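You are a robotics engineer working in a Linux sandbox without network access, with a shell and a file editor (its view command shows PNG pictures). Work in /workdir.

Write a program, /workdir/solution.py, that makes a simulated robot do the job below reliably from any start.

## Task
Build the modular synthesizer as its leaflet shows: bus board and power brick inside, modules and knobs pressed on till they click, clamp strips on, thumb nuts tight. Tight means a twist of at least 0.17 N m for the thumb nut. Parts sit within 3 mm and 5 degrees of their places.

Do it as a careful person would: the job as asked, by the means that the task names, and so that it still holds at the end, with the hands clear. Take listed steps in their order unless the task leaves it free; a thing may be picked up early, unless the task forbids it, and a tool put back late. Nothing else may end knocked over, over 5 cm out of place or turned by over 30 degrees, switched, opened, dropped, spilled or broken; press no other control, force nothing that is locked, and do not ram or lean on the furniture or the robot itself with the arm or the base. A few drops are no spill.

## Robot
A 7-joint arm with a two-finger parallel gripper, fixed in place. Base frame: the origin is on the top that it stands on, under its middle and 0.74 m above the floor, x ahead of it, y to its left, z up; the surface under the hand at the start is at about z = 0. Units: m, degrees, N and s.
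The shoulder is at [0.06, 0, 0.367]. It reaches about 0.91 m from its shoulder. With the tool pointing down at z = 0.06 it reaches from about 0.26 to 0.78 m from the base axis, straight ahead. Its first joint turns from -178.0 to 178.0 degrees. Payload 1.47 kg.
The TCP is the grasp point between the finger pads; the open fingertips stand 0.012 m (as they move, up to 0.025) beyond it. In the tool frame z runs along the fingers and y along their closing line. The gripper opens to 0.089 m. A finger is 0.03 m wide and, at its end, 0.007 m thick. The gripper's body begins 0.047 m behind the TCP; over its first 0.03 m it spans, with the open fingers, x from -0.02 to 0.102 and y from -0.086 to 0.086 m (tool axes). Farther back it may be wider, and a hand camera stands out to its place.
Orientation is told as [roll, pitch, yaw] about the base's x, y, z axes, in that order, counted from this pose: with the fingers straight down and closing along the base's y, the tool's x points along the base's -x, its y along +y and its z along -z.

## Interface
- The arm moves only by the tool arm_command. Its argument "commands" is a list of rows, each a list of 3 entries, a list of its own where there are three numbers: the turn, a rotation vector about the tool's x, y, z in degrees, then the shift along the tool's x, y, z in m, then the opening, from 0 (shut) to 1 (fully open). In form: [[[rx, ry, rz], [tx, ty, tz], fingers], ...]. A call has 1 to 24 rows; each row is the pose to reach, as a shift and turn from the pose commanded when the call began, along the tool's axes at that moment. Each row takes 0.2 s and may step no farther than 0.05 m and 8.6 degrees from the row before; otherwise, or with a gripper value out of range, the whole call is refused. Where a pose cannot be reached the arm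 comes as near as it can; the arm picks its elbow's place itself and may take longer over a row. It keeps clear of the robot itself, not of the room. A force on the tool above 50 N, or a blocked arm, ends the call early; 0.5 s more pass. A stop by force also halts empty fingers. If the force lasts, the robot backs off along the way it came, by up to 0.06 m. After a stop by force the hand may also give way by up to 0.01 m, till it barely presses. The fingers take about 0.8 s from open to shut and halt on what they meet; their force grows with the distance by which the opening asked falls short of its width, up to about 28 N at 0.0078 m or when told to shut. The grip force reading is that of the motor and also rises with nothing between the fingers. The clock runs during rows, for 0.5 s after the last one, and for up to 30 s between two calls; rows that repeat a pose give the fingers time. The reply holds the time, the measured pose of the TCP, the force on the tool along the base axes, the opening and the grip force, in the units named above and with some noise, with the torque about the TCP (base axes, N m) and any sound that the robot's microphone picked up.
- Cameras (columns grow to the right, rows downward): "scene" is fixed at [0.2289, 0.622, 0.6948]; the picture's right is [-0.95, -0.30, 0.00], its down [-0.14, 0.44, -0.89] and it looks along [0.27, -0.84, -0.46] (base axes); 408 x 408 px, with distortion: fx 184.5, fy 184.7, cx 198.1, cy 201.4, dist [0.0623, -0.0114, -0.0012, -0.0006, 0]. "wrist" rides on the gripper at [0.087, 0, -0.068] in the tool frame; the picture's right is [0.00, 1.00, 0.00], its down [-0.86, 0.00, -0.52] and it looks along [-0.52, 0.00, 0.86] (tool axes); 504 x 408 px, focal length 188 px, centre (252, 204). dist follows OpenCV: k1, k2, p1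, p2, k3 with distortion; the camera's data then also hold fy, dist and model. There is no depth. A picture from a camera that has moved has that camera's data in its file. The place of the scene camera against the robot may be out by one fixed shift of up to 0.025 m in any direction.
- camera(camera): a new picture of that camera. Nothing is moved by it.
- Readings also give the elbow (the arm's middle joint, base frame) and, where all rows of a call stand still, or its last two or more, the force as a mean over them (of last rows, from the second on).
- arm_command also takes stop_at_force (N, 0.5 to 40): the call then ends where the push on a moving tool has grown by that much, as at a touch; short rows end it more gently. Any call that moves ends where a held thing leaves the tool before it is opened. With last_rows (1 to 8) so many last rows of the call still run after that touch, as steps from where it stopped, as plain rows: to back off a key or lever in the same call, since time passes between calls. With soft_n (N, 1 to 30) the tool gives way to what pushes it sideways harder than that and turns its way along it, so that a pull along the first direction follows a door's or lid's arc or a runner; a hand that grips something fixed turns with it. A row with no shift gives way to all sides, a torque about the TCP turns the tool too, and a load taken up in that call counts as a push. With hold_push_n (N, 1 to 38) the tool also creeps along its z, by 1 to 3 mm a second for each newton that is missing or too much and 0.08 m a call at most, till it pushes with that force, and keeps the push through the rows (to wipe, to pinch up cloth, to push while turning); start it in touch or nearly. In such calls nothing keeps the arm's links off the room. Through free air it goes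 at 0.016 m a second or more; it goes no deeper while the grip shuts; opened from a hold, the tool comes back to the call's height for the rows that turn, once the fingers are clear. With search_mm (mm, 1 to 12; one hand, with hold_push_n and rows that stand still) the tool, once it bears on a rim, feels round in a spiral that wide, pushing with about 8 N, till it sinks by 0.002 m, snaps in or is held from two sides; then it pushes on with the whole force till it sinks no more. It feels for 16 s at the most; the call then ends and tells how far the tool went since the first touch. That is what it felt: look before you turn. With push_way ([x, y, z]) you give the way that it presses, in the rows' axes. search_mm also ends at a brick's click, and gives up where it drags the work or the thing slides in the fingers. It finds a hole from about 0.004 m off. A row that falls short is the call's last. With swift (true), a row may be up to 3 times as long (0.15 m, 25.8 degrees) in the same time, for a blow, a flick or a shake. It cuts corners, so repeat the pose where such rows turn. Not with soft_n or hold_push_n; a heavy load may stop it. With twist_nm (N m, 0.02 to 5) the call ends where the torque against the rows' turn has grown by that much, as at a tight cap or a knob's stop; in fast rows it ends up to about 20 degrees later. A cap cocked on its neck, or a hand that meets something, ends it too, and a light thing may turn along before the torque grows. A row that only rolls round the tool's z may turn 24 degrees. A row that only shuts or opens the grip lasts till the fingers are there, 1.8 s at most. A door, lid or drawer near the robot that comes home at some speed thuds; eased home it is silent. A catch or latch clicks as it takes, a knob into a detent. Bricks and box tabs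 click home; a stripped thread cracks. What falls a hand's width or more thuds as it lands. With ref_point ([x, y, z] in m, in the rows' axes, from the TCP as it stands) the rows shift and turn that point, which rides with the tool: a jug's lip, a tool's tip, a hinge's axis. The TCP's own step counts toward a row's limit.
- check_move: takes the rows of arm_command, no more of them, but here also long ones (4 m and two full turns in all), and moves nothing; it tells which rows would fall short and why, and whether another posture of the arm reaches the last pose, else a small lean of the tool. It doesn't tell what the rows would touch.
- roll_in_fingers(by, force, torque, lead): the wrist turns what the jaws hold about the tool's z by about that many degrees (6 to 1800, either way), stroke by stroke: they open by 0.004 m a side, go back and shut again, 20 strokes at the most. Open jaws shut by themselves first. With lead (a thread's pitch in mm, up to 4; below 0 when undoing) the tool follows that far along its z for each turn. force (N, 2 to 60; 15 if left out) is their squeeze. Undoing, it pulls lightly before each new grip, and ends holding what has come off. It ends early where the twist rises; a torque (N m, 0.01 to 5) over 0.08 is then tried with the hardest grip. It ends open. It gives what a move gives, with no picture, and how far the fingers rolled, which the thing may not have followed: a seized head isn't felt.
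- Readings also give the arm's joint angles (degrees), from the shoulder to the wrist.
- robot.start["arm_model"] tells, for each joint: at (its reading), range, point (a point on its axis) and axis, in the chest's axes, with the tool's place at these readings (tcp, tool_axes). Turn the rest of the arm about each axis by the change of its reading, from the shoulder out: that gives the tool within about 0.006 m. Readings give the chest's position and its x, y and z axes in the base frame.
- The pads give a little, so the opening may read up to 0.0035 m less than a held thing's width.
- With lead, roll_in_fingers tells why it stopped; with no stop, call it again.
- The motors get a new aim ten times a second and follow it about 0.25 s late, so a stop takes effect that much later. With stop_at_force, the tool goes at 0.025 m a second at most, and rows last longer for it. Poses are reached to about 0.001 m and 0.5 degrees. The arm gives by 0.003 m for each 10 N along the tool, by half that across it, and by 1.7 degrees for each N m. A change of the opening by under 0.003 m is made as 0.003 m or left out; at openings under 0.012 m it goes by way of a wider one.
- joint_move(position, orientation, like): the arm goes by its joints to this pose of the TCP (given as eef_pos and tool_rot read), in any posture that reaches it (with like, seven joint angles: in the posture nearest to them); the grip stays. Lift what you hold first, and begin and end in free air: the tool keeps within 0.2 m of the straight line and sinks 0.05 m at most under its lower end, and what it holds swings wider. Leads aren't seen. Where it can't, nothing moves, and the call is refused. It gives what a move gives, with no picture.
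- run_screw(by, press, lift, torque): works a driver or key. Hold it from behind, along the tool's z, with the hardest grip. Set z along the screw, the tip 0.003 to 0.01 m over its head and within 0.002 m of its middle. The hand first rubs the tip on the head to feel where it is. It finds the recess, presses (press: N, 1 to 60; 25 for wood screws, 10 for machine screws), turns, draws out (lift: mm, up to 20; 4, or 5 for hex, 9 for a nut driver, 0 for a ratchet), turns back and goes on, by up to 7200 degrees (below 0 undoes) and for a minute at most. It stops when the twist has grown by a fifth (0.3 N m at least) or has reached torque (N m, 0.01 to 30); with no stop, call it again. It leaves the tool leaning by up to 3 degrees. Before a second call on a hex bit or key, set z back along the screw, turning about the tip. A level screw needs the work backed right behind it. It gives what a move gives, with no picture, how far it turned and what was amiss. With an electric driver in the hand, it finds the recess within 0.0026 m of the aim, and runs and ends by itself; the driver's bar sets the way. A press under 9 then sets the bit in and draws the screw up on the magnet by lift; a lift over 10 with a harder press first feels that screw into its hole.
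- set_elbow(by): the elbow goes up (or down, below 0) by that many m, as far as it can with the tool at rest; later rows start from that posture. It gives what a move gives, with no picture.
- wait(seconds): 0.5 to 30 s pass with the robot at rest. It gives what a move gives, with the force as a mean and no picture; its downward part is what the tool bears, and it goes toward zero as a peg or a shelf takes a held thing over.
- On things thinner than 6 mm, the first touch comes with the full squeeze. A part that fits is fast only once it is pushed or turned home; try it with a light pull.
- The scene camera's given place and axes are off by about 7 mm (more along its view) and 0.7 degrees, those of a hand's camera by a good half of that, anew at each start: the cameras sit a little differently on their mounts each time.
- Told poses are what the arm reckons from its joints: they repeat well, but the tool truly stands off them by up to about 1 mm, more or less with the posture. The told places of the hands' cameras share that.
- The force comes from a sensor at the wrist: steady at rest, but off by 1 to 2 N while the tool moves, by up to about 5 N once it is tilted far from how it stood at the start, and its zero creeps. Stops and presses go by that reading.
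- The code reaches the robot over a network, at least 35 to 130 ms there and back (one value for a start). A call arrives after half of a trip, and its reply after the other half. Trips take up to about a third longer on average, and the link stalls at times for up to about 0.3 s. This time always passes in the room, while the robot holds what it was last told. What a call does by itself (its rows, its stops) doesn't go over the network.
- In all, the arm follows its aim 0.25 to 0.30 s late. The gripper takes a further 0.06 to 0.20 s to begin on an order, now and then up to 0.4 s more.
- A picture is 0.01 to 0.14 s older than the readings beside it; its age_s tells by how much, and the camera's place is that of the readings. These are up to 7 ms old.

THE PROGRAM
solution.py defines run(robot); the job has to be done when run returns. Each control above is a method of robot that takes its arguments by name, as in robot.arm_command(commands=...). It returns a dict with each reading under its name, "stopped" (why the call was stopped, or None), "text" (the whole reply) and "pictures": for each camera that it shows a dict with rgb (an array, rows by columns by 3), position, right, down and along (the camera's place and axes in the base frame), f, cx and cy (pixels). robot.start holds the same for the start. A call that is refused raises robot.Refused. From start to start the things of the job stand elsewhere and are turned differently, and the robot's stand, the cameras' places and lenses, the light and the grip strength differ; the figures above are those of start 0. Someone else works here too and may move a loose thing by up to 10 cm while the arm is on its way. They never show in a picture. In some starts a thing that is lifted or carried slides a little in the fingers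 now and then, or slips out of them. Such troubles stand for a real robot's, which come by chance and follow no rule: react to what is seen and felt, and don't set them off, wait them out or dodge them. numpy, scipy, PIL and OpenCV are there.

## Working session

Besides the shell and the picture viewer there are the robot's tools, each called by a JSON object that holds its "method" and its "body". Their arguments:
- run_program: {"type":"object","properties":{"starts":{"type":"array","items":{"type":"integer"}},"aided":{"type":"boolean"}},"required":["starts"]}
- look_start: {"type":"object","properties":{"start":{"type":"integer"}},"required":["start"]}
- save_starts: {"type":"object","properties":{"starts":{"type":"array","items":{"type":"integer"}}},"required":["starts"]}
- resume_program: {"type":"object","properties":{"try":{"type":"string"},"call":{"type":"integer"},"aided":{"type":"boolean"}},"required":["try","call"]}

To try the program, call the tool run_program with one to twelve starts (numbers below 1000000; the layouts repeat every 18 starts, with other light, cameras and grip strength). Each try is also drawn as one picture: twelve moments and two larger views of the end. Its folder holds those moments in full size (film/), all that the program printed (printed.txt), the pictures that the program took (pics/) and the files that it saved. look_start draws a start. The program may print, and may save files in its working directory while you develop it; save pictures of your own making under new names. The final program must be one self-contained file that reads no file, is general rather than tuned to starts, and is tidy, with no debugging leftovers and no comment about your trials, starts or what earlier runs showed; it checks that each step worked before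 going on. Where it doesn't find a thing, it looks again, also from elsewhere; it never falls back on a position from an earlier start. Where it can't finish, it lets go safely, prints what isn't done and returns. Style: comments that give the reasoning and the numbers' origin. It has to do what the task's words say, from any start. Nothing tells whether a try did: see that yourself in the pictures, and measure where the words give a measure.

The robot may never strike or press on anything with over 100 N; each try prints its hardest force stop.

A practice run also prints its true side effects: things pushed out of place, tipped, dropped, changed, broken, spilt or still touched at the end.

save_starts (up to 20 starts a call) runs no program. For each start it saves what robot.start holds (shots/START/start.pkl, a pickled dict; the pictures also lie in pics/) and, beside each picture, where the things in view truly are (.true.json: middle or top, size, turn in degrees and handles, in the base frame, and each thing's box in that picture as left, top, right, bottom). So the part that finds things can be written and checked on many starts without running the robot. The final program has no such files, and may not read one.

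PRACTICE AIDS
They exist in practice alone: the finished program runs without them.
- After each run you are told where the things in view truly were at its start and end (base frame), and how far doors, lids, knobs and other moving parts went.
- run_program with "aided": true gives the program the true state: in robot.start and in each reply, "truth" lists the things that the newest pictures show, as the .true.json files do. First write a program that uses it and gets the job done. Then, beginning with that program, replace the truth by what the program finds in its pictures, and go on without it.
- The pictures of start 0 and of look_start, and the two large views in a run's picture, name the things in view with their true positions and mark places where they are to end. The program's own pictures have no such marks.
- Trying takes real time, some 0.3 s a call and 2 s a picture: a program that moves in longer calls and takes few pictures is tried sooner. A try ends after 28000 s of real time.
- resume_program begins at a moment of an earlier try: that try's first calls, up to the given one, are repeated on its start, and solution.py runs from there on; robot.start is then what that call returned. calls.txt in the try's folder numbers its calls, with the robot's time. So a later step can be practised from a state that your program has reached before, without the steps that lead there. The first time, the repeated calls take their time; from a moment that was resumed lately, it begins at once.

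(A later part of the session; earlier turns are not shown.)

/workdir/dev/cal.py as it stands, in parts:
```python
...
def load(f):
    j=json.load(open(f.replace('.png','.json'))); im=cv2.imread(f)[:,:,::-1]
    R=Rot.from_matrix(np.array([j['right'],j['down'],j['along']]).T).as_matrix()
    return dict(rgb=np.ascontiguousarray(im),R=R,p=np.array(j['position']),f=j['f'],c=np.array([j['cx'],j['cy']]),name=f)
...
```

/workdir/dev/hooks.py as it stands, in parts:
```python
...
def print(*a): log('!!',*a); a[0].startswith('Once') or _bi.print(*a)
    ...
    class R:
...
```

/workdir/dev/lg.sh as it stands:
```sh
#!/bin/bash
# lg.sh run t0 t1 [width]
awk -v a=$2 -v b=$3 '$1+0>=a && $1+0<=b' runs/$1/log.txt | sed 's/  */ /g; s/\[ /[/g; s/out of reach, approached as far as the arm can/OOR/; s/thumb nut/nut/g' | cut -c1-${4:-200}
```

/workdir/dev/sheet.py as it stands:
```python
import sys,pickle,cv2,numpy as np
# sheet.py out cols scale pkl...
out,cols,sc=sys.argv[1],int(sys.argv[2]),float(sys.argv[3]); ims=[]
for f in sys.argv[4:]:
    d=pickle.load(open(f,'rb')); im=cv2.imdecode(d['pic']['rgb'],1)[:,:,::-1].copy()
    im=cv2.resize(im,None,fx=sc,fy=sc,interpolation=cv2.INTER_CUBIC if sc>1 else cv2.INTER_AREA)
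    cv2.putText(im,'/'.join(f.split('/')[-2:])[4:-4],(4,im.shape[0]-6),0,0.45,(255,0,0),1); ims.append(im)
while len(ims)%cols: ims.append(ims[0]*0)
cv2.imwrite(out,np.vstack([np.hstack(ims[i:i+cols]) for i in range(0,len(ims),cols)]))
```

View /workdir/v/a.png

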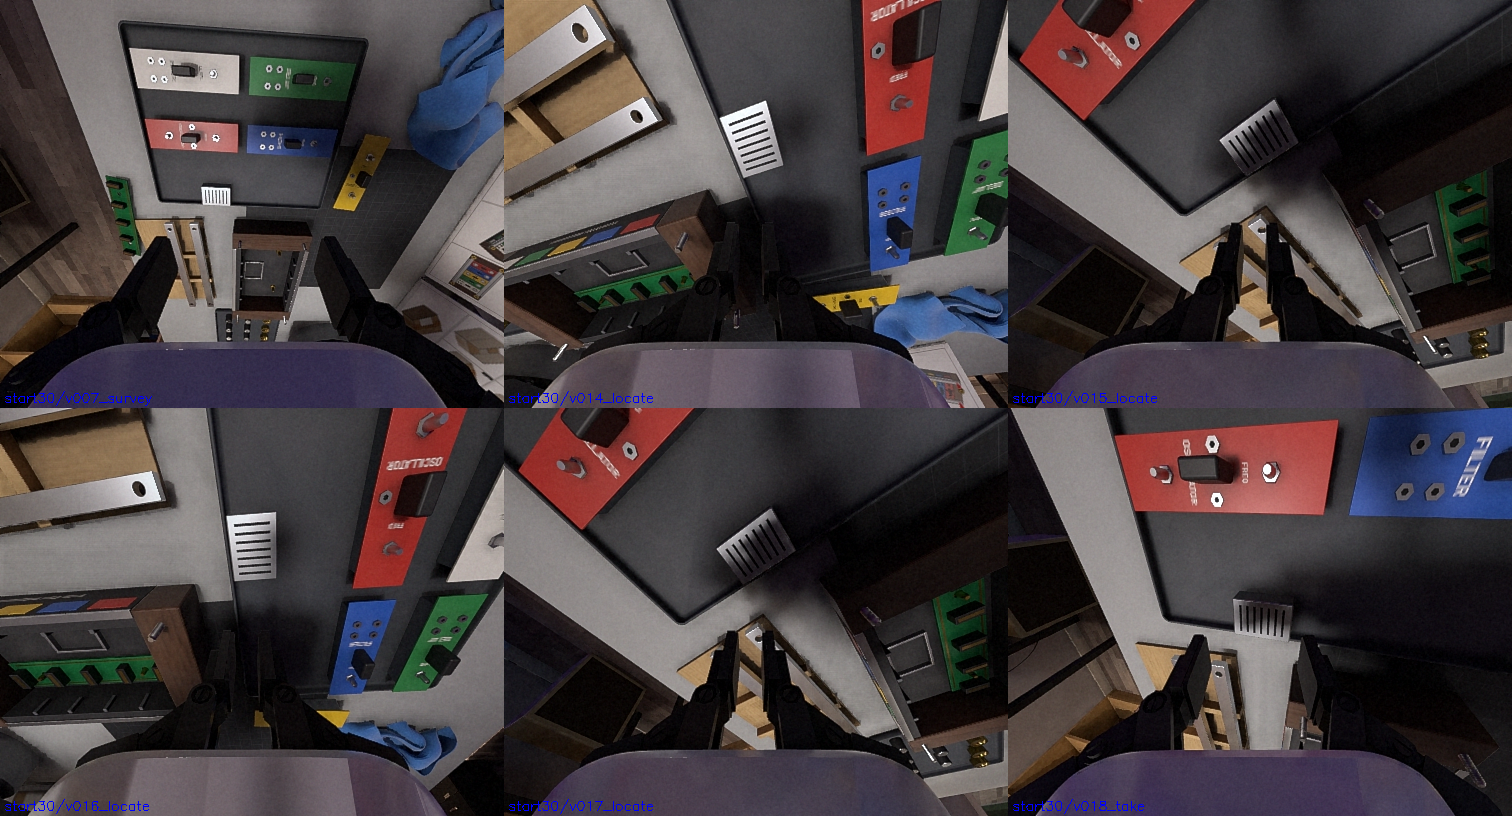

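```bash
cd /workdir; grep -a -n '=== install knob' runs/010_start22/log.txt | head -2; t=$(grep -a '=== install knob' runs/010_start22/log.txt | head -1 | awk '{print $1}'); dev/lg.sh 010_start22 $t 1900 175 | grep -v ' case True\|#[0-9]* v[0-9]* [a-z]*$' | sed 's/ F \[[^]]*\]//; s/\[[-0-9 ]*\] *$//' | head -120
```

```text
545:1223.3 === install knob [-81. -33.  52.] real 1656 cpu 52
575:1264.0 === install knob [-81.  33.  52.] real 1709 cpu 54
1223.3 #318 arm_14 [3.5 38.5 171.2 y-94.7] w 32.0 
1223.3 review nut True 0.82 [-0.6 0.4 -0.7 y0.0]
1223.3 review nut True 0.74 [0.4 0.0 -0.4 y-0.0]
1223.3 review nut True 0.78 [0.6 0.8 -0.7 y-0.0]
1223.3 review nut True 0.61 [-0.0 0.2 -0.0 y0.0]
1223.3 === install knob [-81. -33. 52.] real 1656 cpu 52
1227.8 #320 arm_12 [168.3 -1.9 115.9 y-35.9] w 32.0 
1227.8 confirm knob True [0.57, 0.92] [206.1 -30.3 5.4 y-89.4] moved [9.7 0. ]
1227.8 take knob tool on part [-1.4 0.0 31.7 y-0.0 T10.0] open 30 tool [250.9 -140.8 38.1 y-90.0 T10.0]
1233.6 #322 arm_24 [197.2 -42.9 114.3 y-168.2 T9.4] w 28.9 
1236.0 #323 arm_5 [212.9 -30.2 68.6 y-179.4 T10.2] w 28.9 
1236.0 confirm knob True [0.59, 0.81] [206.0 -29.4 4.1 y-179.4] moved [1.6 0. ]
1239.2 #325 arm_10 [207.9 -29.2 35.8 y-179.4 T10.2] w 28.9 
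1240.6 #326 arm_2 [207.8 -29.2 35.8 y-179.4 T10.2] w 19.5 
1244.9 #327 arm_17 [-81.5 -31.6 119.8 y-89.9 T10.2] w 19.5 
1244.9 load knob [0.43, 0.6] [0.05 0.38 -0.38] [0.02 -0.03 -0.02]
1249.2 #329 arm_16 [-81.1 -31.6 85.7 y-89.8 T10.3] w 19.5 [-68 25 1 131 25 22 -90] stopped in row 14: TOUCH
1249.2 lowered True off [0.29 -0.21 1.33]
1250.8 #330 arm_2 [-81.0 -31.6 85.6 y-89.8 T10.3] w 24.6 
1251.8 #331 arm_2 [-81.1 -25.6 117.3 y-89.8 T10.3] w 24.6 
1251.8 sits knob True 0.86 [0.1 0.4 0.0 y0.0]
1255.6 #333 arm_14 [-81.5 -33.3 108.8 y-150.3 T0.4] w 24.6 
1257.0 #334 arm_2 [-81.5 -33.3 108.8 y-150.2 T0.4] w 0.0 
1259.1 #335 arm_7 [-80.7 -32.8 94.4 y-150.2 T0.4] w 0.0 [-46 26 -19 128 17 28 -17] stopped in row 7: TOUCH
1259.1 lowered True off [-0.17 0.49 0.12]
1261.1 #336 arm_7 hold_p=15 [-81.6 -33.0 94.0 y-150.3] w 0.0 
1263.1 #337 arm_7 hold_p=23 [-81.6 -33.1 93.1 y-150.3 T0.3] w 0.0 [-46 26 -19 128 17 28 -17] heard: snap
1264.0 #338 arm_1 [-80.9 -32.9 122.8 y-150.2 T0.4] w 0.0 
1264.0 === done knob [-81. -33. 52.] real 1709 cpu 54
1264.0 === install knob [-81. 33. 52.] real 1709 cpu 54
1266.7 #339 arm_10 [206.6 -32.7 113.6 y-89.5 T0.5] w 0.0 
1266.7 confirm knob True [0.47, 0.91] [205.7 -83.4 2.6 y-89.3] moved [11.8 0. ]
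1266.7 take knob tool on part [-1.4 0.0 31.7 y-0.0 T10.0] open 30 tool [304.8 -141.4 35.6 y-90.0 T10.0]
1272.1 #341 arm_20 [213.1 -82.8 66.2 y-179.2 T10.3] w 30.0 
1272.1 confirm knob True [0.9, 0.79] [205.8 -83.5 4.4 y-179.3] moved [1.8 0. ]
1275.2 #343 arm_10 [207.5 -83.3 36.0 y-179.2 T10.3] w 30.0 
1276.6 #344 arm_2 [207.5 -83.3 36.1 y-179.2 T10.3] w 19.5 
1281.8 #345 arm_22 [-80.9 32.2 119.2 y90.1 T10.2] w 19.5 
1281.8 load knob [0.66, 0.92] [-3.79 0.14 4.11] [-0.02 0.51 -0.02]
1285.6 #347 arm_16 [-81.8 34.4 94.3 y90.1 T9.6] w 19.5 [-78 23 6 130 -22 32 128] stopped in row 13: TOUCH
1285.6 lowered True off [0.17 -0.33 4.89]
1286.8 #348 arm_2 [-81.8 34.4 94.2 y90.1 T9.6] w 25.0 
1287.8 #349 arm_2 [-80.9 29.1 126.4 y90.1 T9.6] w 25.0 
1287.8 #350 v106 bring encoder knob tilt 59 [-80.7 42.0 63.2 y-91.4]
1292.7 #351 arm_20 [-35.4 47.7 151.9 y-163.0] w 25.0 
1292.7 #352 v107 sits encoder knob tilt 59 [-80.2 42.2 63.6 y-91.3]
1295.7 #353 arm_10 [-18.6 15.8 140.4 y150.6 T15.2] w 25.0 
1295.7 #354 v108 sits encoder knob tilt 59 [-79.8 41.3 63.2 y-91.3]
1295.7 sits knob False 0.26 [-0.1 0.4 0.2 y-0.0]
1295.7 !! Once more: the knob is not seen in its seat.
1298.6 #355 arm_10 [-35.0 46.1 157.6 y-163.4] w 25.0 
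1298.6 #356 v109 locate encoder knob tilt 59 [-80.6 41.2 63.4 y-91.4]
1298.6 confirm knob False [0.15] [-81.4 32.2 58.1 y90.1 T0.4] moved [0. 0.]
1298.6 note kno0.59[-79.5 38.4 43.8 y-89.4]
1302.2 #357 arm_11 [266.1 -6.3 119.4 y-115.5 T14.8] w 25.0 
1302.2 #358 v110 locate encoder knob tilt 59 [-80.6 41.2 63.4 y-91.4]
1302.2 confirm knob True [0.66, 0.95] [255.5 -28.4 1.1 y-89.4] moved [8.7 0. ]
1302.2 take knob tool on part [-1.4 0.0 31.7 y-0.0 T10.0] open 26 tool [248.2 -92.6 34.6 y0.0 T10.0]
1307.3 #359 arm_11 [255.3 -22.2 64.5 y-89.1 T10.0] w 24.6 
1307.3 #360 v111 take encoder knob tilt 59 [-80.6 41.2 63.4 y-91.4]
1307.3 confirm knob True [0.95, 0.84] [255.3 -28.7 2.0 y-89.4] moved [1. 0.]
1310.3 #361 arm_10 [255.4 -27.0 33.7 y-89.2 T10.0] w 24.6 
1311.7 #362 arm_2 [255.4 -27.0 33.8 y-89.2 T10.0] w 19.5 
1317.6 #363 arm_24 [-43.1 -13.5 119.4 y113.4 T6.2] w 19.5 
1319.2 #364 arm_5 [-80.4 30.9 119.5 y90.2 T10.0] w 19.5 
1319.2 #365 v112 carry encoder knob tilt 59 [-80.6 41.2 63.4 y-91.4]
1319.2 load knob [0.72, 0.84] [-2.5 0.06 2.66] [-0.01 0.36 -0.01]
1321.4 #366 arm_16 [-81.2 34.3 107.1 y89.7 T9.5] w 19.5 [-49 22 -22 131 -2 31 113] stopped in row 5: TOUCH
1321.4 lowered True off [-0.88 0.22 19.21]
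1322.8 #367 arm_4 [-81.7 32.7 122.2 y90.2 T9.9] w 19.5 
1322.8 #368 v113 carry encoder knob tilt 59 [-80.9 42.1 63.4 y-90.3]
1322.8 load knob [0.83, 0.87] [-0.12 0.13 -0.12] [-0.02 0.23 -0.03]
1325.2 #369 arm_16 [-81.6 33.6 107.1 y90.2 T9.3] w 19.1 [-49 22 -22 131 -1 31 112] stopped in row 6: TOUCH
1325.2 lowered True off [0.08 -0.03 19.29]
1326.7 #370 arm_4 [-81.4 33.1 122.0 y89.7 T9.4] w 19.1 
1326.7 #371 v114 carry encoder knob tilt 59 [-80.8 42.2 63.3 y-92.3]
1326.7 load knob [0.89, 0.9] [0.11 -0.05 0.05] [0.01 0.27 0.01]
1329.1 #372 arm_16 [-81.0 32.8 107.3 y89.7 T9.3] w 19.1 [-48 22 -22 131 -1 31 113] stopped in row 5: TOUCH
1329.1 lowered True off [0.83 0.43 19.5 ]
1346.3 #373 arm_4 hold_p=8 search=4 [-75.7 31.9 103.1 y90.1 T9.4] w 19.1 [-46 23 -23 132 0 30 112] the tool went since the first touch: [0.001, 0.0063, -0.00
1347.7 #374 arm_4 [-79.3 36.3 118.3 y90.0 T9.2] w 19.1 
1349.1 #375 arm_4 [-79.3 36.3 118.3 y90.0 T9.2] w 19.1 
1349.1 #376 v115 carry encoder knob tilt 53 [-77.6 44.2 63.4 y-56.4]
1349.1 load knob [0.36, 0.63] [0.97 -0.02 -2.55] [0.06 6.07 0.03]
1350.7 #377 arm_4 [-81.4 34.5 119.7 y90.1 T3.3] w 19.1 
1350.7 #378 v116 carry encoder knob tilt 53 [-77.6 44.2 63.4 y-56.4]
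1350.7 load knob [0.48, 0.76] [-0.54 0.04 -1.67] [-0.06 10.88 -0.01]
1352.4 #379 arm_4 [-81.6 39.1 117.9 y90.0 T7.7] w 19.1 
1352.4 #380 v117 carry encoder knob tilt 53 [-77.5 44.2 63.5 y-56.4]
1352.4 load knob [0.83, 0.86] [0.05 0.08 -0.18] [-0.05 0.33 0. ]
1354.6 #381 arm_16 [-82.2 38.0 104.9 y89.9 T8.2] w 19.1 [-64 20 -11 134 27 26 82] stopped in row 4: TOUCH
1354.6 lowered True off [1.02 -0.74 21.54]
1371.8 #382 arm_4 hold_p=8 search=4 [-78.1 35.6 103.4 y90.1 T8.4] w 19.1 [-63 20 -12 135 29 26 81] the tool went since the first touch: [0.0019, 0.005, -0.0
1371.8 !! Once more: the knob does not go into its seat.
1374.0 #383 arm_8 [2.6 157.2 224.4 y88.7] w 19.1 
1374.0 #384 v118 park encoder knob tilt 16 [-67.4 34.2 59.7 y-29.5]
1377.5 #385 arm_14 [-5.9 140.3 117.9 y179.9 T8.1] w 19.1 
1377.5 #386 v119 carry encoder knob tilt 16 [-67.4 34.2 59.7 y-29.5]
1377.5 load knob [0.65, 0.87] [-0.67 0.32 0.48] [-0.1 4.8 -0.01]
1379.4 #387 arm_4 [-7.6 138.5 117.9 y179.8 T13.2] w 19.1 
1379.4 #388 v120 carry encoder knob tilt 16 [-66.0 33.0 59.1 y-29.4]
1379.4 load knob [0.82, 0.85] [-0.03 0.05 -0.14] [-0.06 -0.18 0.02]
1385.6 #389 arm_13 [-7.8 138.7 29.0 y179.9 T12.6] w 19.1 [-67 29 -17 138 22 28 -13] stopped in row 13: TOUCH
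1385.6 lowered True off [-0.38 -0.51 -0.76]
1386.8 #390 arm_2 [-7.8 138.7 28.9 y179.9 T12.6] w 25.4 
1387.8 #391 arm_2 [-14.8 139.0 60.3 y179.9 T12.7] w 25.4 
1389.7 #392 arm_6 [48.5 142.4 98.6 y-176.1] w 25.4 
1389.7 #393 v121 locate encoder knob tilt 16 [-66.2 33.0 59.7 y-29.4]
1389.7 confirm knob False [0.1] [0.5 139.2 -1.3 y179.9] moved [0. 0.]
1389.7 note kno0.91[-3.3 139.5 4.1 y-89.4]
1393.8 #394 arm_13 [48.4 176.8 91.6 y-130.5 T15.2] w 25.4 
1393.8 #395 v122 locate encoder knob tilt 16 [-66.2 33.0 59.7 y-29.4]
1393.8 confirm knob True [0.9, 0.86] [-2.6 139.5 0.8 y-89.4] moved [3.4 0. ]
1393.8 take knob tool on part [-1.4 0.0 31.7 y-0.0 T10.0] open 30 tool [78.1 -348.8 33.1 y-90.0 T10.0]
1399.5 #396 arm_13 [4.6 140.1 64.0 y-179.1 T10.2] w 30.0 
1399.5 #397 v123 take encoder knob tilt 16 [-66.2 33.0 59.7 y-29.4]
1399.5 confirm knob True [0.85, 0.83] [-2.5 139.3 0.9 y-179.4] moved [0.2 0. ]
1402.3 #398 arm_9 [-0.3 139.5 33.1 y-179.6 T10.2] w 30.0 
1403.7 #399 arm_2 [-0.3 139.5 33.1 y-179.6 T10.2] w 19.5 
1405.6 #400 arm_5 [2.2 140.0 119.6 y179.9 T9.7] w 19.5 
```

```bash
cd /workdir; for s in 18 19 20 21 22 23 26 28 30 32; do grep -a 'out of reach, appr' runs/010_start$s/log.txt | sed 's/ F \[[^]]*\]//; s/out of reach, approached as far as the arm can/OOR/; s/  */ /g' | cut -c1-210 | head -6 | sed "s/^/$s /"; done; python3 - <<'E'
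import pickle,numpy as np
s=pickle.load(open('/workdir/shots/0/start.pkl','rb')); m=s['arm_model']
for k in m: print(k,np.round(m[k],3).tolist())
E
```

```text
18  397.6 #198 arm_13 [296.4 21.3 81.9 y105.7 T10.0] w 34.5 [ 82 -3 -106 182 -63 -8 158] OOR: row 12 (row 12: joint 4 at its end (1 is at the shoulder); short by 0.018 m and 0.0 degrees)
19 1310.0 #369 arm_24 [296.0 -73.1 112.3 y-134.7 T9.8] w 30.0 [-94 18 100 168 -75 19 78] OOR: row 24 (row 24: the arm would meet the robot's body; short by 0.034 m and 0.0 degrees)
32  328.3 #172 arm_10 [215.8 25.8 65.4 y-0.0 T9.9] w 34.3 [ -76 5 18 170 -118 8 -31] OOR: row 2 (row 2: the arm would meet the robot's body; short by 0.012 m and 0.0 degrees)
32  337.6 #175 arm_8 [276.7 -14.3 118.3 y164.6 T12.9] w 34.3 [ 47 94 -88 156 -99 -94 176] OOR: row 4 (row 4: joint 6, 7 at its end (1 is at the shoulder); short by 0.004 m and 4.0 degrees)
32  338.8 #177 arm_12 [276.5 -14.4 118.5 y164.6 T12.9] w 34.3 [ 47 93 -88 156 -99 -94 175] OOR: row 1 (row 1: joint 6, 7 at its end (1 is at the shoulder); short by 0.006 m and 5.0 degrees)
32  355.1 #183 arm_24 [-61.6 -15.4 121.3 y-146.5 T31.4] w 24.4 [ -60 79 -12 38 -175 -95 169] OOR: row 23 (row 23: joint 5, 6 at its end (1 is at the shoulder); short by 0.018 m and 4.0 degrees)
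32  357.7 #186 arm_6 [-63.0 -13.1 127.3 y-146.9 T31.3] w 24.4 [ -61 78 -12 38 -175 -95 169] OOR: row 2 (row 2: joint 5, 6 at its end (1 is at the shoulder); short by 0.029 m and 6.0 degrees)
32  360.2 #189 arm_6 [-63.0 -12.1 136.2 y-147.4 T31.0] w 24.4 [ -61 76 -12 41 -174 -94 169] OOR: row 2 (row 2: joint 5, 6 at its end (1 is at the shoulder); short by 0.03 m and 6.0 degrees)
at [-11.08, 6.95, -25.79, 119.98, 3.87, 53.73, 141.11]
range [[-175.0, 175.0], [-116.0, 118.0], [-175.0, 175.0], [-3.0, 181.0], [-175.0, 175.0], [-95.0, 178.0], [-175.0, 175.0]]
point [[0.06, 0.0, 0.0], [0.06, 0.0, 0.0], [0.095, -0.007, 0.291], [0.136, -0.038, 0.285], [0.39, -0.237, 0.145], [0.39, -0.237, 0.145], [0.45, -0.284, 0.048]]
axis [[0.0, 0.0, 1.0], [0.192, 0.981, 0.0], [0.119, -0.023, 0.993], [0.597, 0.801, -0.053], [0.628, -0.507, -0.59], [0.629, 0.777, 0.002], [0.002, 0.0, -1.0]]Traceback (most recent call last):
  File "<stdin>", line 3, in <module>
    return _wrapfunc(a, 'round', decimals=decimals, out=out)
    return _wrapit(obj, method, *args, **kwds)
    result = getattr(arr, method)(*args, **kwds)
numpy._core._exceptions._UFuncOutputCastingError: Cannot cast ufunc 'multiply' output from dtype('float64') to dtype('bool') with casting rule 'same_kind'
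```

```bash
cd /workdir; for s in 21 23; do n=$(grep -a -n 'a pose is out of reach' runs/010_start$s/log.txt | head -1 | cut -d: -f1); sed -n "$((n-7)),$((n))p" runs/010_start$s/log.txt | sed 's/  */ /g' | cut -c1-200; done
```

```text
 973.4 #271 roll0 [122.9 58.9 92.4 y18.7 T1.2] F [0.5, 0.2, -0.2] w 35.8 [ 41 10 -55 161 32 14 162] fingers rolled: 10.0 | strokes: 2 | stopped: the twist at the wrist rose to the torque asked for
 974.7 #272 arm_2 [123.4 59.3 124.1 y18.7 T1.0] F [0.1, 0.3, -0.3] w 32.0 [ 91 10 -107 162 24 22 168] 
 974.7 #273 v81 tighten thumb nut tilt 90 [51.4 -125.7 17.5 y-146.3]
 974.7 case True 0.77 [472.2 -162.6 2.0 y134.4]
 974.7 sits thumb nut True 0.71 [-0.4 -0.0 -0.5 y0.0]
 974.7 === done thumb nut [122. 58. 58.] real 1261 cpu 41
 974.7 === install thumb nut [-122. -58. 58.] real 1261 cpu 41
 974.7 !! Once more: a pose is out of reach.
 932.8 #273 roll0 [121.8 58.9 84.3 y14.6 T0.8] F [-0.7, -0.7, -0.1] w 35.7 [ 28 11 -43 160 35 14 162] fingers rolled: 1.0 | strokes: 2 | stopped: the twist at the wrist rose to the torque asked for
 934.3 #274 arm_2 [122.0 59.2 116.5 y14.6 T0.8] F [-0.9, -0.8, 0.0] w 31.6 [ 79 6 -97 161 20 20 173] 
 934.3 #275 v85 tighten
 934.3 case True 0.79 [473.8 -162.3 0.5 y135.0]
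 934.3 sits thumb nut True 0.62 [-0.7 -0.6 -0.8 y0.0]
 934.3 === done thumb nut [122. 58. 58.] real 1299 cpu 42
 934.3 === install thumb nut [-122. -58. 58.] real 1299 cpu 42
 934.3 !! Once more: a pose is out of reach.
```

```bash
cd /workdir; grep -ah 'search=4' runs/0*/log.txt | sed 's/.*the tool went/went/' | cut -c1-220 | head -20; grep -a 'search' runs/010_start18/calls.txt | head -3 | cut -c1-400; for s in 18 19 20 21 22 23 26 28 30 32; do grep -a ' survey [a-z]' runs/010_start$s/log.txt | head -1 | grep -o 'tra[0-9.]*\[[^]]*\]' | tr '\n' ' '; echo; done
```

```text
went since the first touch: [-0.0042, -0.0029, 0.0]
went since the first touch: [-0.0001, 0.0009, -0.0053] | stopped in row 4: it sank and bears again, or is held from two sides
went since the first touch: [-0.0027, 0.0039, -0.0049] | stopped in row 4: it sank and bears again, or is held from two sides
went since the first touch: [-0.003, 0.0027, -0.0042] | stopped in row 4: it sank and bears again, or is held from two sides
went since the first touch: [-0.0015, 0.0011, -0.0044] | stopped in row 4: it sank and bears again, or is held from two sides
went since the first touch: [-0.0015, 0.0021, -0.0042] | stopped in row 4: it sank and bears again, or is held from two sides
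went since the first touch: [-0.0023, 0.0025, -0.0044] | stopped in row 4: it sank and bears again, or is held from two sides
went since the first touch: [0.0021, 0.0029, -0.0085] | stopped in row 4: it sank and bears again, or is held from two sides
went since the first touch: [-0.0017, 0.003, -0.0046] | stopped in row 4: it sank and bears again, or is held from two sides
went since the first touch: [-0.0017, 0.0017, -0.0041]
went since the first touch: [-0.0031, -0.0001, -0.0048] | stopped in row 4: it sank and bears again, or is held from two sides
went since the first touch: [-0.0012, -0.0024, -0.0085] | stopped in row 4: it sank and bears again, or is held from two sides
went since the first touch: [-0.0021, 0.0025, -0.0045] | stopped in row 4: it sank and bears again, or is held from two sides
went since the first touch: [-0.0028, 0.0037, -0.0044] | stopped in row 4: it sank and bears again, or is held from two sides
went since the first touch: [0.0, 0.0027, -0.0047] | stopped in row 4: it sank and bears again, or is held from two sides
went since the first touch: [0.0003, 0.0045, -0.0045] | stopped in row 4: it sank and bears again, or is held from two sides
went since the first touch: [-0.0001, 0.0019, -0.0043] | stopped in row 4: it sank and bears again, or is held from two sides
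went since the first touch: [-0.0016, 0.0018, -0.0048] | stopped in row 4: it sank and bears again, or is held from two sides
went since the first touch: [0.001, 0.0063, -0.0039]
went since the first touch: [0.0019, 0.005, -0.0009]
tra0.97[-295.5 -62.9 0.3 y-0.0] tra0.98[282.4 -26.8 -0.2 y0.0] 
tra0.84[-298.6 -62.8 0.1 y0.1] tra0.97[291.0 -23.2 0.1 y-0.6] 
tra0.97[-309.7 -51.0 -0.1 y-6.9] tra0.97[279.5 -18.9 0.1 y0.5] 
tra0.97[-295.2 -62.9 0.2 y-0.1] tra0.98[285.1 -22.5 -0.2 y1.2] 
tra0.87[-299.1 -73.0 0.2 y-2.6] tra0.98[282.3 -27.4 -0.2 y0.0] 
tra0.96[-286.0 -70.1 0.2 y0.3] tra0.96[284.0 -16.9 -0.1 y-3.5] 
tra0.81[-297.1 -70.8 -0.0 y-0.3] tra0.98[277.5 -7.2 0.1 y-5.7] 
tra0.98[-308.5 -43.3 0.1 y-2.4] tra0.98[270.5 -31.7 0.0 y-2.3] 
tra0.95[-296.4 -60.7 -0.1 y-0.1] tra0.99[284.3 -29.9 0.1 y0.0] 
tra0.95[-296.7 -61.7 -0.2 y-0.0] tra0.95[283.4 -27.8 0.3 y-0.1] 
```

```bash
cd /workdir; for s in 18 19 20 21 22 23 26 28 30 32; do awk '/=== install/{n=$4; if(n=="thumb")n="nut"; k=0} /lowered True/{ if(k==0 && (n=="nut"||n=="knob")) {sub(/.*off /,""); printf "%s%s ", substr(n,1,1), $0}; k++}' runs/010_start$s/log.txt | sed 's/  */ /g; s/\[ /[/g'; echo; done; python3 - <<'E'
import json,glob,numpy as np
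for s in range(18):
    th=json.load(open(f'/workdir/shots/{s}/pics/000_scene.true.json'))['things']
    c=[t for t in th if 'case' in t['name']][0]; a=np.radians(c['yaw']); R=np.array([[np.cos(a),np.sin(a)],[-np.sin(a),np.cos(a)]])
    out=[]
    for t in th:
        k=t['name'].split()[-1]
        if k in('nut','knob','brick','board','strip','module') and 'foot_top_z' in t and round(t['foot_top_z'][0]*1000) not in (4,18):
            out.append((t['name'][:8],(R@(np.array(t['centre'][:2])-c['centre'][:2])*1000).round().astype(int).tolist(),round(t['foot_top_z'][0]*1000),t['tilt']))
    print(s,round(c['yaw']),out)
E
```

```text
n[0.48 -0.33 2.13] n[0.19 -0.03 3.88] 
n[-0.07 -0.24 3.5 ] n[-0.78 0.94 0.14] n[-0.25 0.5 3.97] n[0.75 0.1 3.11] k[0.33 0.09 13.15] k[0.63 0.42 3.03] k[0.07 0.2 0.51] k[-0.17 -0.06 -0.32] k[0.44 0.57 0.76] k[0.09 -0.12 0.5 ] k[-0.22 0.05 6.89] 
n[0.44 0.1 3.34] n[0.56 -0.16 3.33] n[0.48 0.43 4.14] n[0.32 0.65 3.64] k[-0.71 0.07 7.54] k[0.66 0.57 2.68] k[0.12 0.07 0.36] k[0.11 -0.61 0.84] k[-0.23 0.14 -0.47] k[-0.19 -0.44 0.27] k[0.13 0.63 -1.22] 
n[0.67 -0.31 3.43] n[-0.4 -0.08 0.71] n[-0.29 -0.4 3.57] 
n[0.41 0.26 3.88] n[-0.21 -0.3 3.99] n[0.13 -0.22 4.49] n[-0.22 -0.02 2.95] k[0.29 -0.21 1.33] k[0.17 -0.33 4.89] k[-0.12 0.39 15.26] k[0.6 -0.21 1.57] k[0.3 0.37 1.28] k[0.56 -0.09 11.43] 
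n[0.5 0.01 3.37] n[-0.24 0.38 0.86] n[0.05 -0.2 3.84] 
n[-0.17 -0.64 3.19] n[-0.05 -0.66 4.4 ] n[0.1 -0.68 3.41] n[0.4 0.14 4.16] k[0.38 -0.46 0.35] k[-0.27 -0.32 0.81] k[-0.05 -0.23 0.45] k[-0.11 -0.32 0.45] k[0.41 -0.27 1.37] k[-0.28 0.24 0.21] k[0.39 -0.72 5.89] 


n[-0.37 -0.52 4.45] n[0.09 0.33 3.78] n[-0.4 0.99 0.32] 
0 135 [('bus boar', [-27, -264], 0, 32)]
1 135 [('bus boar', [-91, -262], 0, 8)]
2 134 [('bus boar', [-30, -252], 0, 21)]
3 135 []
4 90 [('bus boar', [-86, -240], 0, 7), ('yellow e', [-217, 175], 0, 0)]
5 135 [('bus boar', [155, -238], 0, 6)]
6 136 []
7 90 []
8 90 [('bus boar', [86, -252], 0, 6)]
9 137 []
10 92 []
11 136 []
12 90 [('bus boar', [-124, -289], 0, 9), ('yellow e', [-247, 133], 0, 0)]
13 135 [('bus boar', [-23, -266], 0, 27)]
14 90 [('bus boar', [-70, -268], 0, 44)]
15 135 [('bus boar', [-148, -230], 0, 6)]
16 135 []
17 135 []
```

```bash
cd /workdir; for s in 21 23 28 26; do grep -a 'tilt [0-9]' runs/010_start$s/log.txt | sed 's/  */ /g' | awk 'NR%6==1' | head -4 | cut -c1-120; done; grep -a -n 'left the tool' -A6 runs/010_start28/log.txt | sed 's/  */ /g' | cut -c1-170 | head -12; ls /tmp/p.py
```

```text
 559.4 #214 v63 bring thumb nut tilt 90 [50.5 -126.2 18.3 y-146.2]
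 593.2 #229 v69 carry thumb nut tilt 90 [50.5 -126.1 17.2 y-146.5 T0.3]
 794.1 #250 v75 take thumb nut tilt 90 [51.8 -127.1 18.1 y-146.4]
 974.7 #273 v81 tighten thumb nut tilt 90 [51.4 -125.7 17.5 y-146.3]
 316.7 #160 v46 locate clamp strip tilt 90 [-6.1 -193.2 25.9 y-4.6]
 345.1 #176 v52 locate clamp strip tilt 90 [-7.0 -192.4 25.2 y-4.7]
 371.6 #188 v58 survey clamp strip tilt 90 [-7.0 -192.4 25.2 y-4.7]
 398.5 #202 v64 locate clamp strip tilt 90 [-7.0 -192.4 25.2 y-4.7]
260: 311.8 #157 arm_11 [-39.6 -102.8 115.9 y178.7] F [0.5, 0.9, 0.0] w 0.0 [-36 22 -18 130 13 30 26] stopped in row 5: the held thing left the tool
261- 313.3 #158 arm_4 [-39.8 -102.8 115.6 y178.7] F [0.0, 0.6, 0.3] w 0.0 [-35 22 -18 130 13 30 26] 
262- 313.3 !! Once more: the clamp strip slipped out of the fingers.
263- 316.7 #159 arm_14 [-10.7 -54.2 112.9 y-99.4] F [0.4, 0.4, 0.2] w 0.0 [-52 14 -6 141 4 25 -53] 
264- 316.7 #160 v46 locate clamp strip tilt 90 [-6.1 -193.2 25.9 y-4.6]
265- 316.7 confirm clamp strip False [0.02] [-19.8 -103.2 -0.0 y178.7] moved [0. 0.]
266- 316.7 note cla0.90[-4.2 -132.0 18.6 y-2.1]
/tmp/p.py
```

```bash
cd /workdir; python3 dev/sheet.py v/a.png 3 1.25 runs/010_start28/v046* runs/010_start28/v052* runs/010_start21/v063* runs/010_start21/v008* runs/010_start26/v10[5-6]*; cat /tmp/p.py; grep -a -A14 'v104 carry' runs/010_start26/log.txt | sed 's/  */ /g' | cut -c1-150
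```

```text
exec(open('/workdir/dev/vt.py').read())
vs,cam=loadrun('runs/008_start0'); mount=inv(vs[3].extra['tool'])@vs[3].pose
for run in sorted(glob.glob('runs/00[78]_start*')):
    v=loadv(sorted(glob.glob(run+'/v0*'))[0],Camera()); print(run,v.tag,[round(float(s),2) for T,s in detect(v,CASE,apply(turn(z=-40),(450,0,0)),280,3)])
for s in (0,2,4,8,10,12):
    d=pickle.load(open(f'shots/{s}/start.pkl','rb')); B=Builder(type('R',(),dict(start=d))); sc=B.scene; tr=truth(s); C=tr['synthesizer'][0]; sc.case=Thing(CASE,C); sc.bench=C; sc.mount=mount
    got=[]; B.arm.travel=lambda T: got.append(T); sc.snap=lambda: None
    key={'bus board':'bus','power brick':'power','clamp strip':'clamp'}
    for S in dict.fromkeys(x.shape for x in SEATS):
        if S.symmetry: sc.loose+=[Thing(S,T) for T in tr.get(key.get(S.name,S.name.split()[0]),[])]
    N=min(tr['thumb'],key=lambda T:norm((T-C)[:2,3])); N=shift(*N[:3,3])@turn(z=yaw_of(N))
    sc.loose+=[Thing(NUT,N@shift(50*k)) for k in range(4)]+[Thing(KNOB,N@shift(50*k,-55)) for k in range(3)]+[Thing(KNOB,N@shift(50*k,-110)) for k in range(4)]
    sc.trays={0:Thing(TRAYS[1],at_height(N@shift(75,-55),0)),1:Thing(TRAYS[0],at_height(tr['red'][0]@shift(-2,72),0))}
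    o=[]; t0=time.time()
    for x,y in ALL_ROUND:
        try: sc.look(apply(C,(x,y,10)),300,yaw_of(C)+(90 if abs(x)>280 else 0)); o.append(f"T{180-tilt_of(got[-1]):.0f}z{got[-1][2,3]:.0f}")
        except Trouble: o.append('NOLOOK')
    for seat in SEATS:
        L=[t for t in sc.loose if t.shape is seat.shape]
        if L:
            t=min(L,key=lambda t:norm(t.centre-sc.seat_pose(seat)[:3,3]))
            try: sc.look(t.centre,max(150,1.4*t.shape.radius)); lk=f"L{180-tilt_of(got[-1]):.0f}"
            except Trouble: lk='NOLOOK'
            p=next(B.plans(t,seat),None); sc.loose.remove(t)
            if p is None: o.append(seat.shape.name[:3]+':NONE')
            else:
                o.append(f"{seat.shape.name[:3]}:{lk}/{180-tilt_of(p[1].tool):.0f}/w{p[1].width}+{p[1].opening-p[1].width}/j{B.arm.kin.roll(p[0]@p[1].tool):.0f}"+(':PARK' if p[2] is None else f">{B.arm.kin.roll(sc.seat_pose(seat)@p[2]@p[1].tool):.0f}"))
        sc.set_built(sc.built+[seat])
    print(s,round(time.time()-t0),' '.join(o))
1280.3 #371 v104 carry
1280.3 load knob [0.47, 0.63] [ 0.37 -0.17 0.31] [-0.08 -0.11 -0. ]
1280.3 case True 0.68 [216.0 -387.9 0.2 y88.0]
1284.5 #372 arm_16 [-0.5 -32.5 83.5 y-90.0 T0.4] F [0.1, -0.2, 0.5] w 19.6 [-73 22 8 136 -7 22 -57] stopped in row 15: TOUCH
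1284.5 lowered True off [-0.11 -0.32 0.45]
1285.7 #373 arm_2 [-0.5 -32.5 83.4 y-90.0 T0.4] F [0.2, 0.0, -0.1] w 24.4 [-73 22 8 136 -7 22 -57] 
1286.7 #374 arm_2 [0.2 -32.1 115.1 y-90.0 T0.4] F [-0.1, -0.2, 0.0] w 24.4 [-74 16 9 137 -5 27 -59] 
1286.7 #375 v105 bring
1286.7 case True 0.67 [215.9 -387.8 0.1 y87.9]
1286.7 sits knob True 0.85 [0.2 0.1 0.4 y0.0]
1288.5 #376 arm_2 [0.2 -32.2 115.0 y-89.9 T0.4] F [-0.2, -0.1, 0.1] w 0.0 [-74 17 9 137 -5 27 -59] 
1290.9 #377 arm_7 [-0.2 -33.4 94.0 y-89.9] F [0.0, -0.3, 0.7] w 0.0 [-73 20 8 137 -7 23 -57] stopped in row 7: TOUCH
1290.9 lowered True off [ 0.3 -0.15 -0.27]
1292.9 #378 arm_7 hold_p=15 [-1.3 -33.7 93.6 y-89.9] F [-2.0, 4.9, 16.1] w 0.0 [-73 20 8 136 -7 23 -57] 
1294.8 #379 arm_7 hold_p=23 [-1.6 -33.7 93.4 y-89.9] F [-3.2, 7.1, 22.7] w 0.0 [-73 20 8 136 -7 24 -57] 
```

View /workdir/v/a.png

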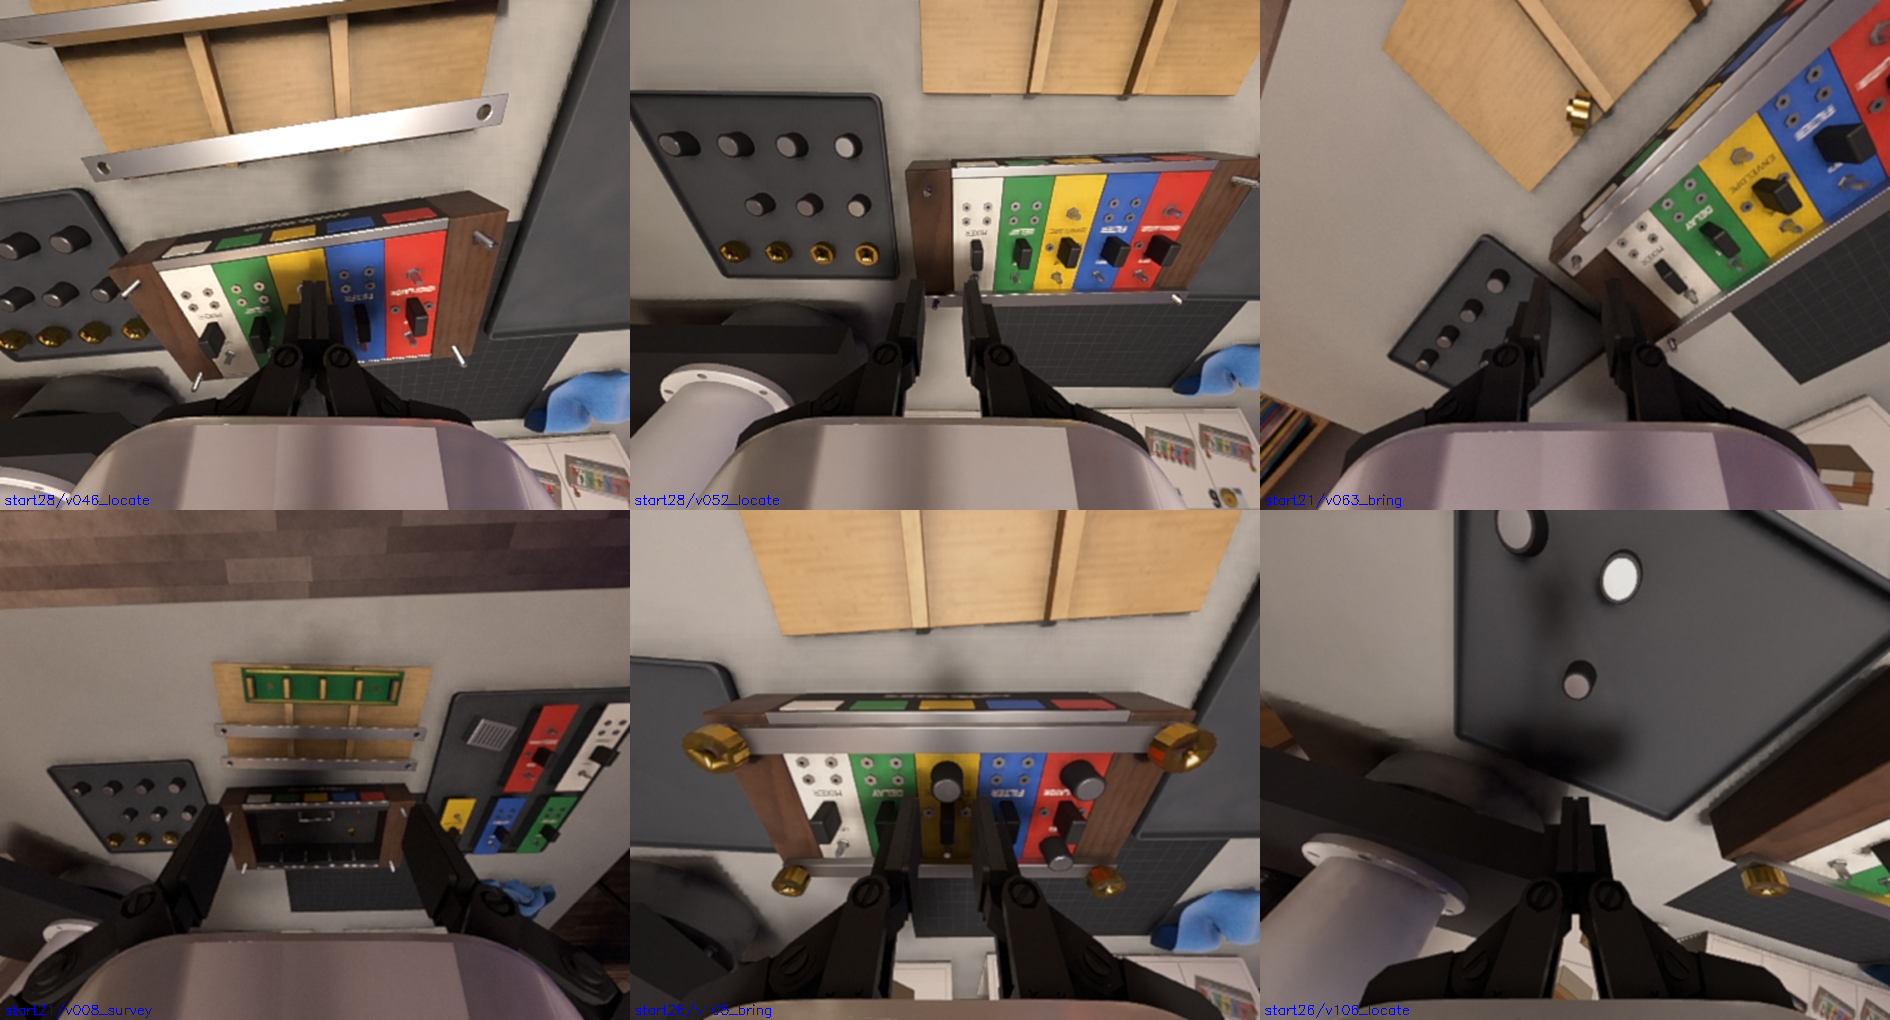

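```bash
cd /workdir; t=$(grep -a '=== install knob' runs/010_start26/log.txt | tail -1 | awk '{print $1}'); dev/lg.sh 010_start26 $t 1900 150 | sed 's/ F \[[^]]*\]//; s/\[[-0-9 ]*\] *$//' | head -34; grep -a ' case True' runs/010_start26/log.txt | awk '{print $1,$5,$6,$8}' | awk 'NR%4==0' | tr '\n' ';' | cut -c1-900; grep -a 'hold_p' runs/010_start*/log.txt | sed 's/.*hold_p=//; s/ \[.*F \[/ /; s/\].*//; s/,//g' | awk '$2!~/search/{l=sqrt($2*$2+$3*$3); if(l>5)n++; t++; if(l>m)m=l} END{print "\nlateral>5N",n,"of",t,"max",m}'
```

```text
1363.7 #416 arm_1 [40.9 32.8 127.0 y-90.1 T0.3] w 0.0 
1363.7 === done knob [41. 33. 52.] real 1865 cpu 55
1363.7 === install knob [81. 33. 52.] real 1865 cpu 55
1367.6 #417 arm_16 [290.3 -56.2 106.6 y-10.6] w 0.0 
1367.6 #418 v114 locate
1367.6 confirm knob True [0.84, 0.95] [338.0 -65.6 6.3 y-88.0] moved [1.3 0. ]
1367.6 take knob tool on part [-1.4 0.0 31.7 y-0.0 T10.0] open 30 tool [292.3 -51.7 37.7 y-90.0 T10.0]
1373.2 #419 arm_24 [330.9 -71.4 115.2 y-138.7 T7.3] w 30.0 
1376.8 #420 arm_9 [344.5 -65.1 69.4 y-177.8 T10.0] w 30.0 
1376.8 #421 v115 take
1376.8 confirm knob True [0.93, 0.85] [337.9 -65.2 6.0 y-178.0] moved [0.5 0. ]
1379.8 #422 arm_10 [339.3 -65.9 37.9 y-177.8 T10.0] w 30.0 
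1381.2 #423 arm_2 [339.3 -65.8 37.9 y-177.8 T10.0] w 19.6 
1385.9 #424 arm_20 [81.1 32.1 119.9 y90.0 T10.0] w 19.6 
1385.9 #425 v116 carry
1385.9 load knob [0.27, 0.92] [-1.93 0.41 3.85] [-0.02 0.42 -0.05]
1385.9 case True 0.75 [215.3 -388.6 0.5 y88.0]
1389.7 #426 arm_16 [80.2 32.5 94.9 y90.1 T9.6] w 19.6 [-42 10 -22 153 -12 23 129] stopped in row 12: TOUCH
1389.7 lowered True off [0.39 -0.72 5.89]
1391.0 #427 arm_2 [81.1 33.2 94.9 y90.0 T9.6] w 24.4 
1392.0 #428 arm_2 [81.0 27.9 126.7 y90.1 T9.6] w 24.4 
1392.0 #429 v117 bring
1392.0 case True 0.77 [214.9 -388.4 0.4 y88.0]
1397.0 #430 arm_20 [126.6 52.8 154.1 y-155.8] w 24.4 
1397.0 #431 v118 sits
1397.0 case True 0.75 [214.3 -388.2 0.4 y87.9]
1401.7 #432 arm_18 [88.6 -13.7 153.2 y99.3] w 24.4 
1401.7 #433 v119 sits
1401.7 case True 0.79 [215.1 -387.9 0.6 y87.9 T0.3]
1401.7 sits knob False 0.33 [-0.5 2.1 0.0 y0.0]
1401.7 !! Once more: the knob is not seen in its seat.
1406.3 #434 arm_18 [125.5 51.4 159.6 y-155.9 T0.4] w 24.4 
1406.3 #435 v120 locate
1406.3 confirm knob False [0.11] [79.9 32.2 58.9 y90.2 T0.3] moved [0. 0.]
101.2 [219.0 -400.6 y89.5];125.9 [219.8 -399.8 y89.3];189.1 [219.1 -400.4 y89.5];254.9 [219.5 -399.3 y89.5;269.9 [218.8 -401.1 y89.4];314.2 [219.6 -400.0 y89.3];329.6 [219.2 -401.0 y89.4];387.9 [219.5 -401.5 y89.2];562.9 [217.1 -400.4 y89.0];584.5 [217.3 -399.5 y89.4];764.1 [216.4 -401.2 y89.5];958.9 [216.3 -387.8 y88.5];987.5 [216.9 -387.4 y88.0];1152.0 [215.2 -388.3 y88.0];1207.2 [216.4 -388.3 y88.0];1280.3 [216.0 -387.9 y88.0];1350.2 [214.9 -388.6 y88.0];1397.0 [214.3 -388.2 y87.9];1568.9 [213.7 -387.6 y88.0];

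lateral>5N 128 of 150 max 18.9082
```

```bash
cd /workdir; dev/lg.sh 010_start26 760 965 210 | grep -v '#[0-9]* v[0-9]* [a-z]*$' | head -44
```

```text
 762.0 #252 arm_12 [119.2 57.9 95.9 y179.6 T17.8] F [-0.5, 0.1, 0.6] w 23.7 [-34 13 -37 148 21 40 0] stopped in row 11: TOUCH
 762.0 lowered True off [-0.29 0.93 0.19]
 763.2 #253 arm_2 [119.2 57.9 95.9 y179.6 T17.8] F [-0.5, -0.3, 0.2] w 28.9 [-34 13 -37 148 21 40 0] 
 764.1 #254 arm_2 [109.1 58.4 126.3 y179.6 T17.8] F [-0.5, -0.4, -0.2] w 28.9 [-33 8 -41 147 14 45 5] 
 764.1 case True 0.71 [216.4 -401.2 0.2 y89.5]
 764.1 sits nut True 0.82 [2.3 -0.0 -0.4 y0.0]
 766.2 #256 arm_6 [121.5 58.0 124.3 y-165.1] F [-0.2, -0.2, -0.2] w 32.0 [-33 -7 -40 164 -12 21 13] 
 766.2 case True 0.67 [216.4 -400.6 0.8 y89.4]
 768.7 #258 arm_3 [121.2 57.1 92.0 y-165.0] F [-0.1, -0.2, -0.2] w 32.0 [-29 4 -38 164 13 13 -4] 
 832.3 #259 roll0 [125.6 56.6 84.1 y13.1 T0.7] F [-0.5, -0.1, -0.1] w 36.8 [6 17 -63 160 52 19 151] fingers rolled: 1080.0 | strokes: 7
 891.8 #260 roll0 [130.2 55.6 83.4 y-7.5 T0.8] F [-0.1, 0.1, -0.2] w 35.6 [12 22 -68 160 62 24 164] fingers rolled: 920.0 | strokes: 6
 923.6 #261 roll0 [131.6 58.4 82.8 y153.8 T0.8] F [-0.1, -0.2, 0.1] w 35.6 [-19 8 -44 164 27 12 28] fingers rolled: 183.0 | strokes: 4 | stopped: the twist at the wrist rose to the torque asked for
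 924.9 #262 arm_2 [131.8 58.0 115.1 y153.8 T0.9] F [-0.1, 0.1, 0.1] w 31.6 [-15 -8 -60 165 -19 20 60] 
 926.0 #264 arm_1 [131.6 57.7 162.5 y153.9 T0.7] F [-0.3, 0.2, -0.3] w 31.6 [-24 -24 -52 164 -32 36 70] 
 929.3 #265 join0 [1.9 14.4 280.2 y-98.2] F [-0.2, 0.0, 0.1] w 31.6 [-66 -6 -5 131 0 54 -61] 
 930.5 #266 arm_3 [1.5 12.7 280.0 y-97.8 T0.4] F [-0.2, 0.2, -0.1] w 31.6 [-66 -6 -4 131 -1 54 -61] 
 930.5 #267 v78 track_case
 930.5 case False 0.43 [216.3 -387.8 0.0 y88.2]
 934.0 #268 arm_8 [159.8 88.7 156.2 y-141.8] F [-0.1, 0.1, 0.2] w 31.6 [-74 -27 2 175 2 32 -20] 
 934.0 case True 0.71 [214.0 -387.4 -0.1 y87.9 T0.3]
 934.0 sits nut True 0.69 [-0.1 0.0 -1.0 y-0.0]
 934.0 === done nut [122. 58. 58.] real 1201 cpu 42
 934.0 === install nut [-122. -58. 58.] real 1201 cpu 42
 939.7 #270 arm_24 [292.0 12.3 117.6 y12.8 T14.6] F [-0.1, -0.1, 0.4] w 31.6 [-26 -17 -5 174 -7 38 -126] 
 940.7 #271 arm_2 [292.3 11.9 92.9 y12.6 T14.7] F [-0.1, 0.0, 0.5] w 31.6 [-25 -8 -5 174 -8 29 -125] 
 940.7 confirm nut True [0.83, 0.62] [344.9 43.0 3.3 y-87.9 T0.3] moved [0.5 0. ]
 940.7 take nut tool on part [5.1 -0.0 32.6 y-0.0 T32.0] open 34 tool [187.3 -37.6 37.5 y45.0 T32.0]
 945.8 #273 arm_20 [361.3 28.5 63.1 y-43.2 T32.2] F [0.8, 0.2, -0.1] w 34.8 [-30 9 35 169 -43 38 2] 
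 945.8 confirm nut True [0.77, 0.84] [344.8 44.1 2.4 y-42.9 T0.3] moved [1.4 0. ]
 948.8 #275 arm_10 [348.4 40.8 35.4 y-43.1 T32.2] F [0.5, 0.2, -0.3] w 34.8 [-28 19 25 167 -61 36 14] 
 950.2 #276 arm_2 [348.5 40.9 35.4 y-43.1 T32.2] F [0.6, 0.2, 0.0] w 24.1 [-28 19 25 167 -61 36 14] 
 955.6 #277 arm_24 [-50.4 -124.2 121.1 y-149.2 T31.3] F [-0.8, 0.8, 0.5] w 24.1 [-60 52 2 74 -2 86 4] 
 957.4 #278 arm_6 [-126.6 -59.5 121.4 y-165.0 T32.1] F [-0.4, 0.0, 0.4] w 24.1 [-69 62 -1 55 4 95 6] 
 957.4 load nut [0.0, 0.69] [-2.4 0.14 1.17] [0.03 -4.25 -0.02]
 957.4 case True 0.67 [216.7 -388.5 -0.5 y88.4]
 958.9 #280 arm_3 [-128.3 -60.3 121.7 y-165.0 T27.8] F [-0.7, -0.2, 0.1] w 24.1 [-70 56 1 65 2 86 7] 
 958.9 load nut [0.56, 0.63] [-0.27 0.04 -0.21] [0.01 -0.07 -0.01]
 958.9 case True 0.71 [216.3 -387.8 -0.0 y88.5]
 962.0 #282 arm_12 [-127.9 -60.2 100.8 y-164.9 T27.8] F [-0.8, -0.1, 0.1] w 24.1 [-70 58 1 65 2 85 7] stopped in row 9: TOUCH
 962.0 lowered True off [0.4 0.14 4.16]
 963.4 #283 arm_4 [-128.5 -59.9 122.0 y-164.9 T27.8] F [-0.6, -0.1, 0.1] w 24.1 [-70 56 1 64 3 87 7] 
 963.4 load nut [0.75, 0.77] [-0.05 -0.02 0.02] [0.04 0.1 -0.05]
 963.4 case True 0.69 [216.7 -387.8 0.1 y88.4]
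```

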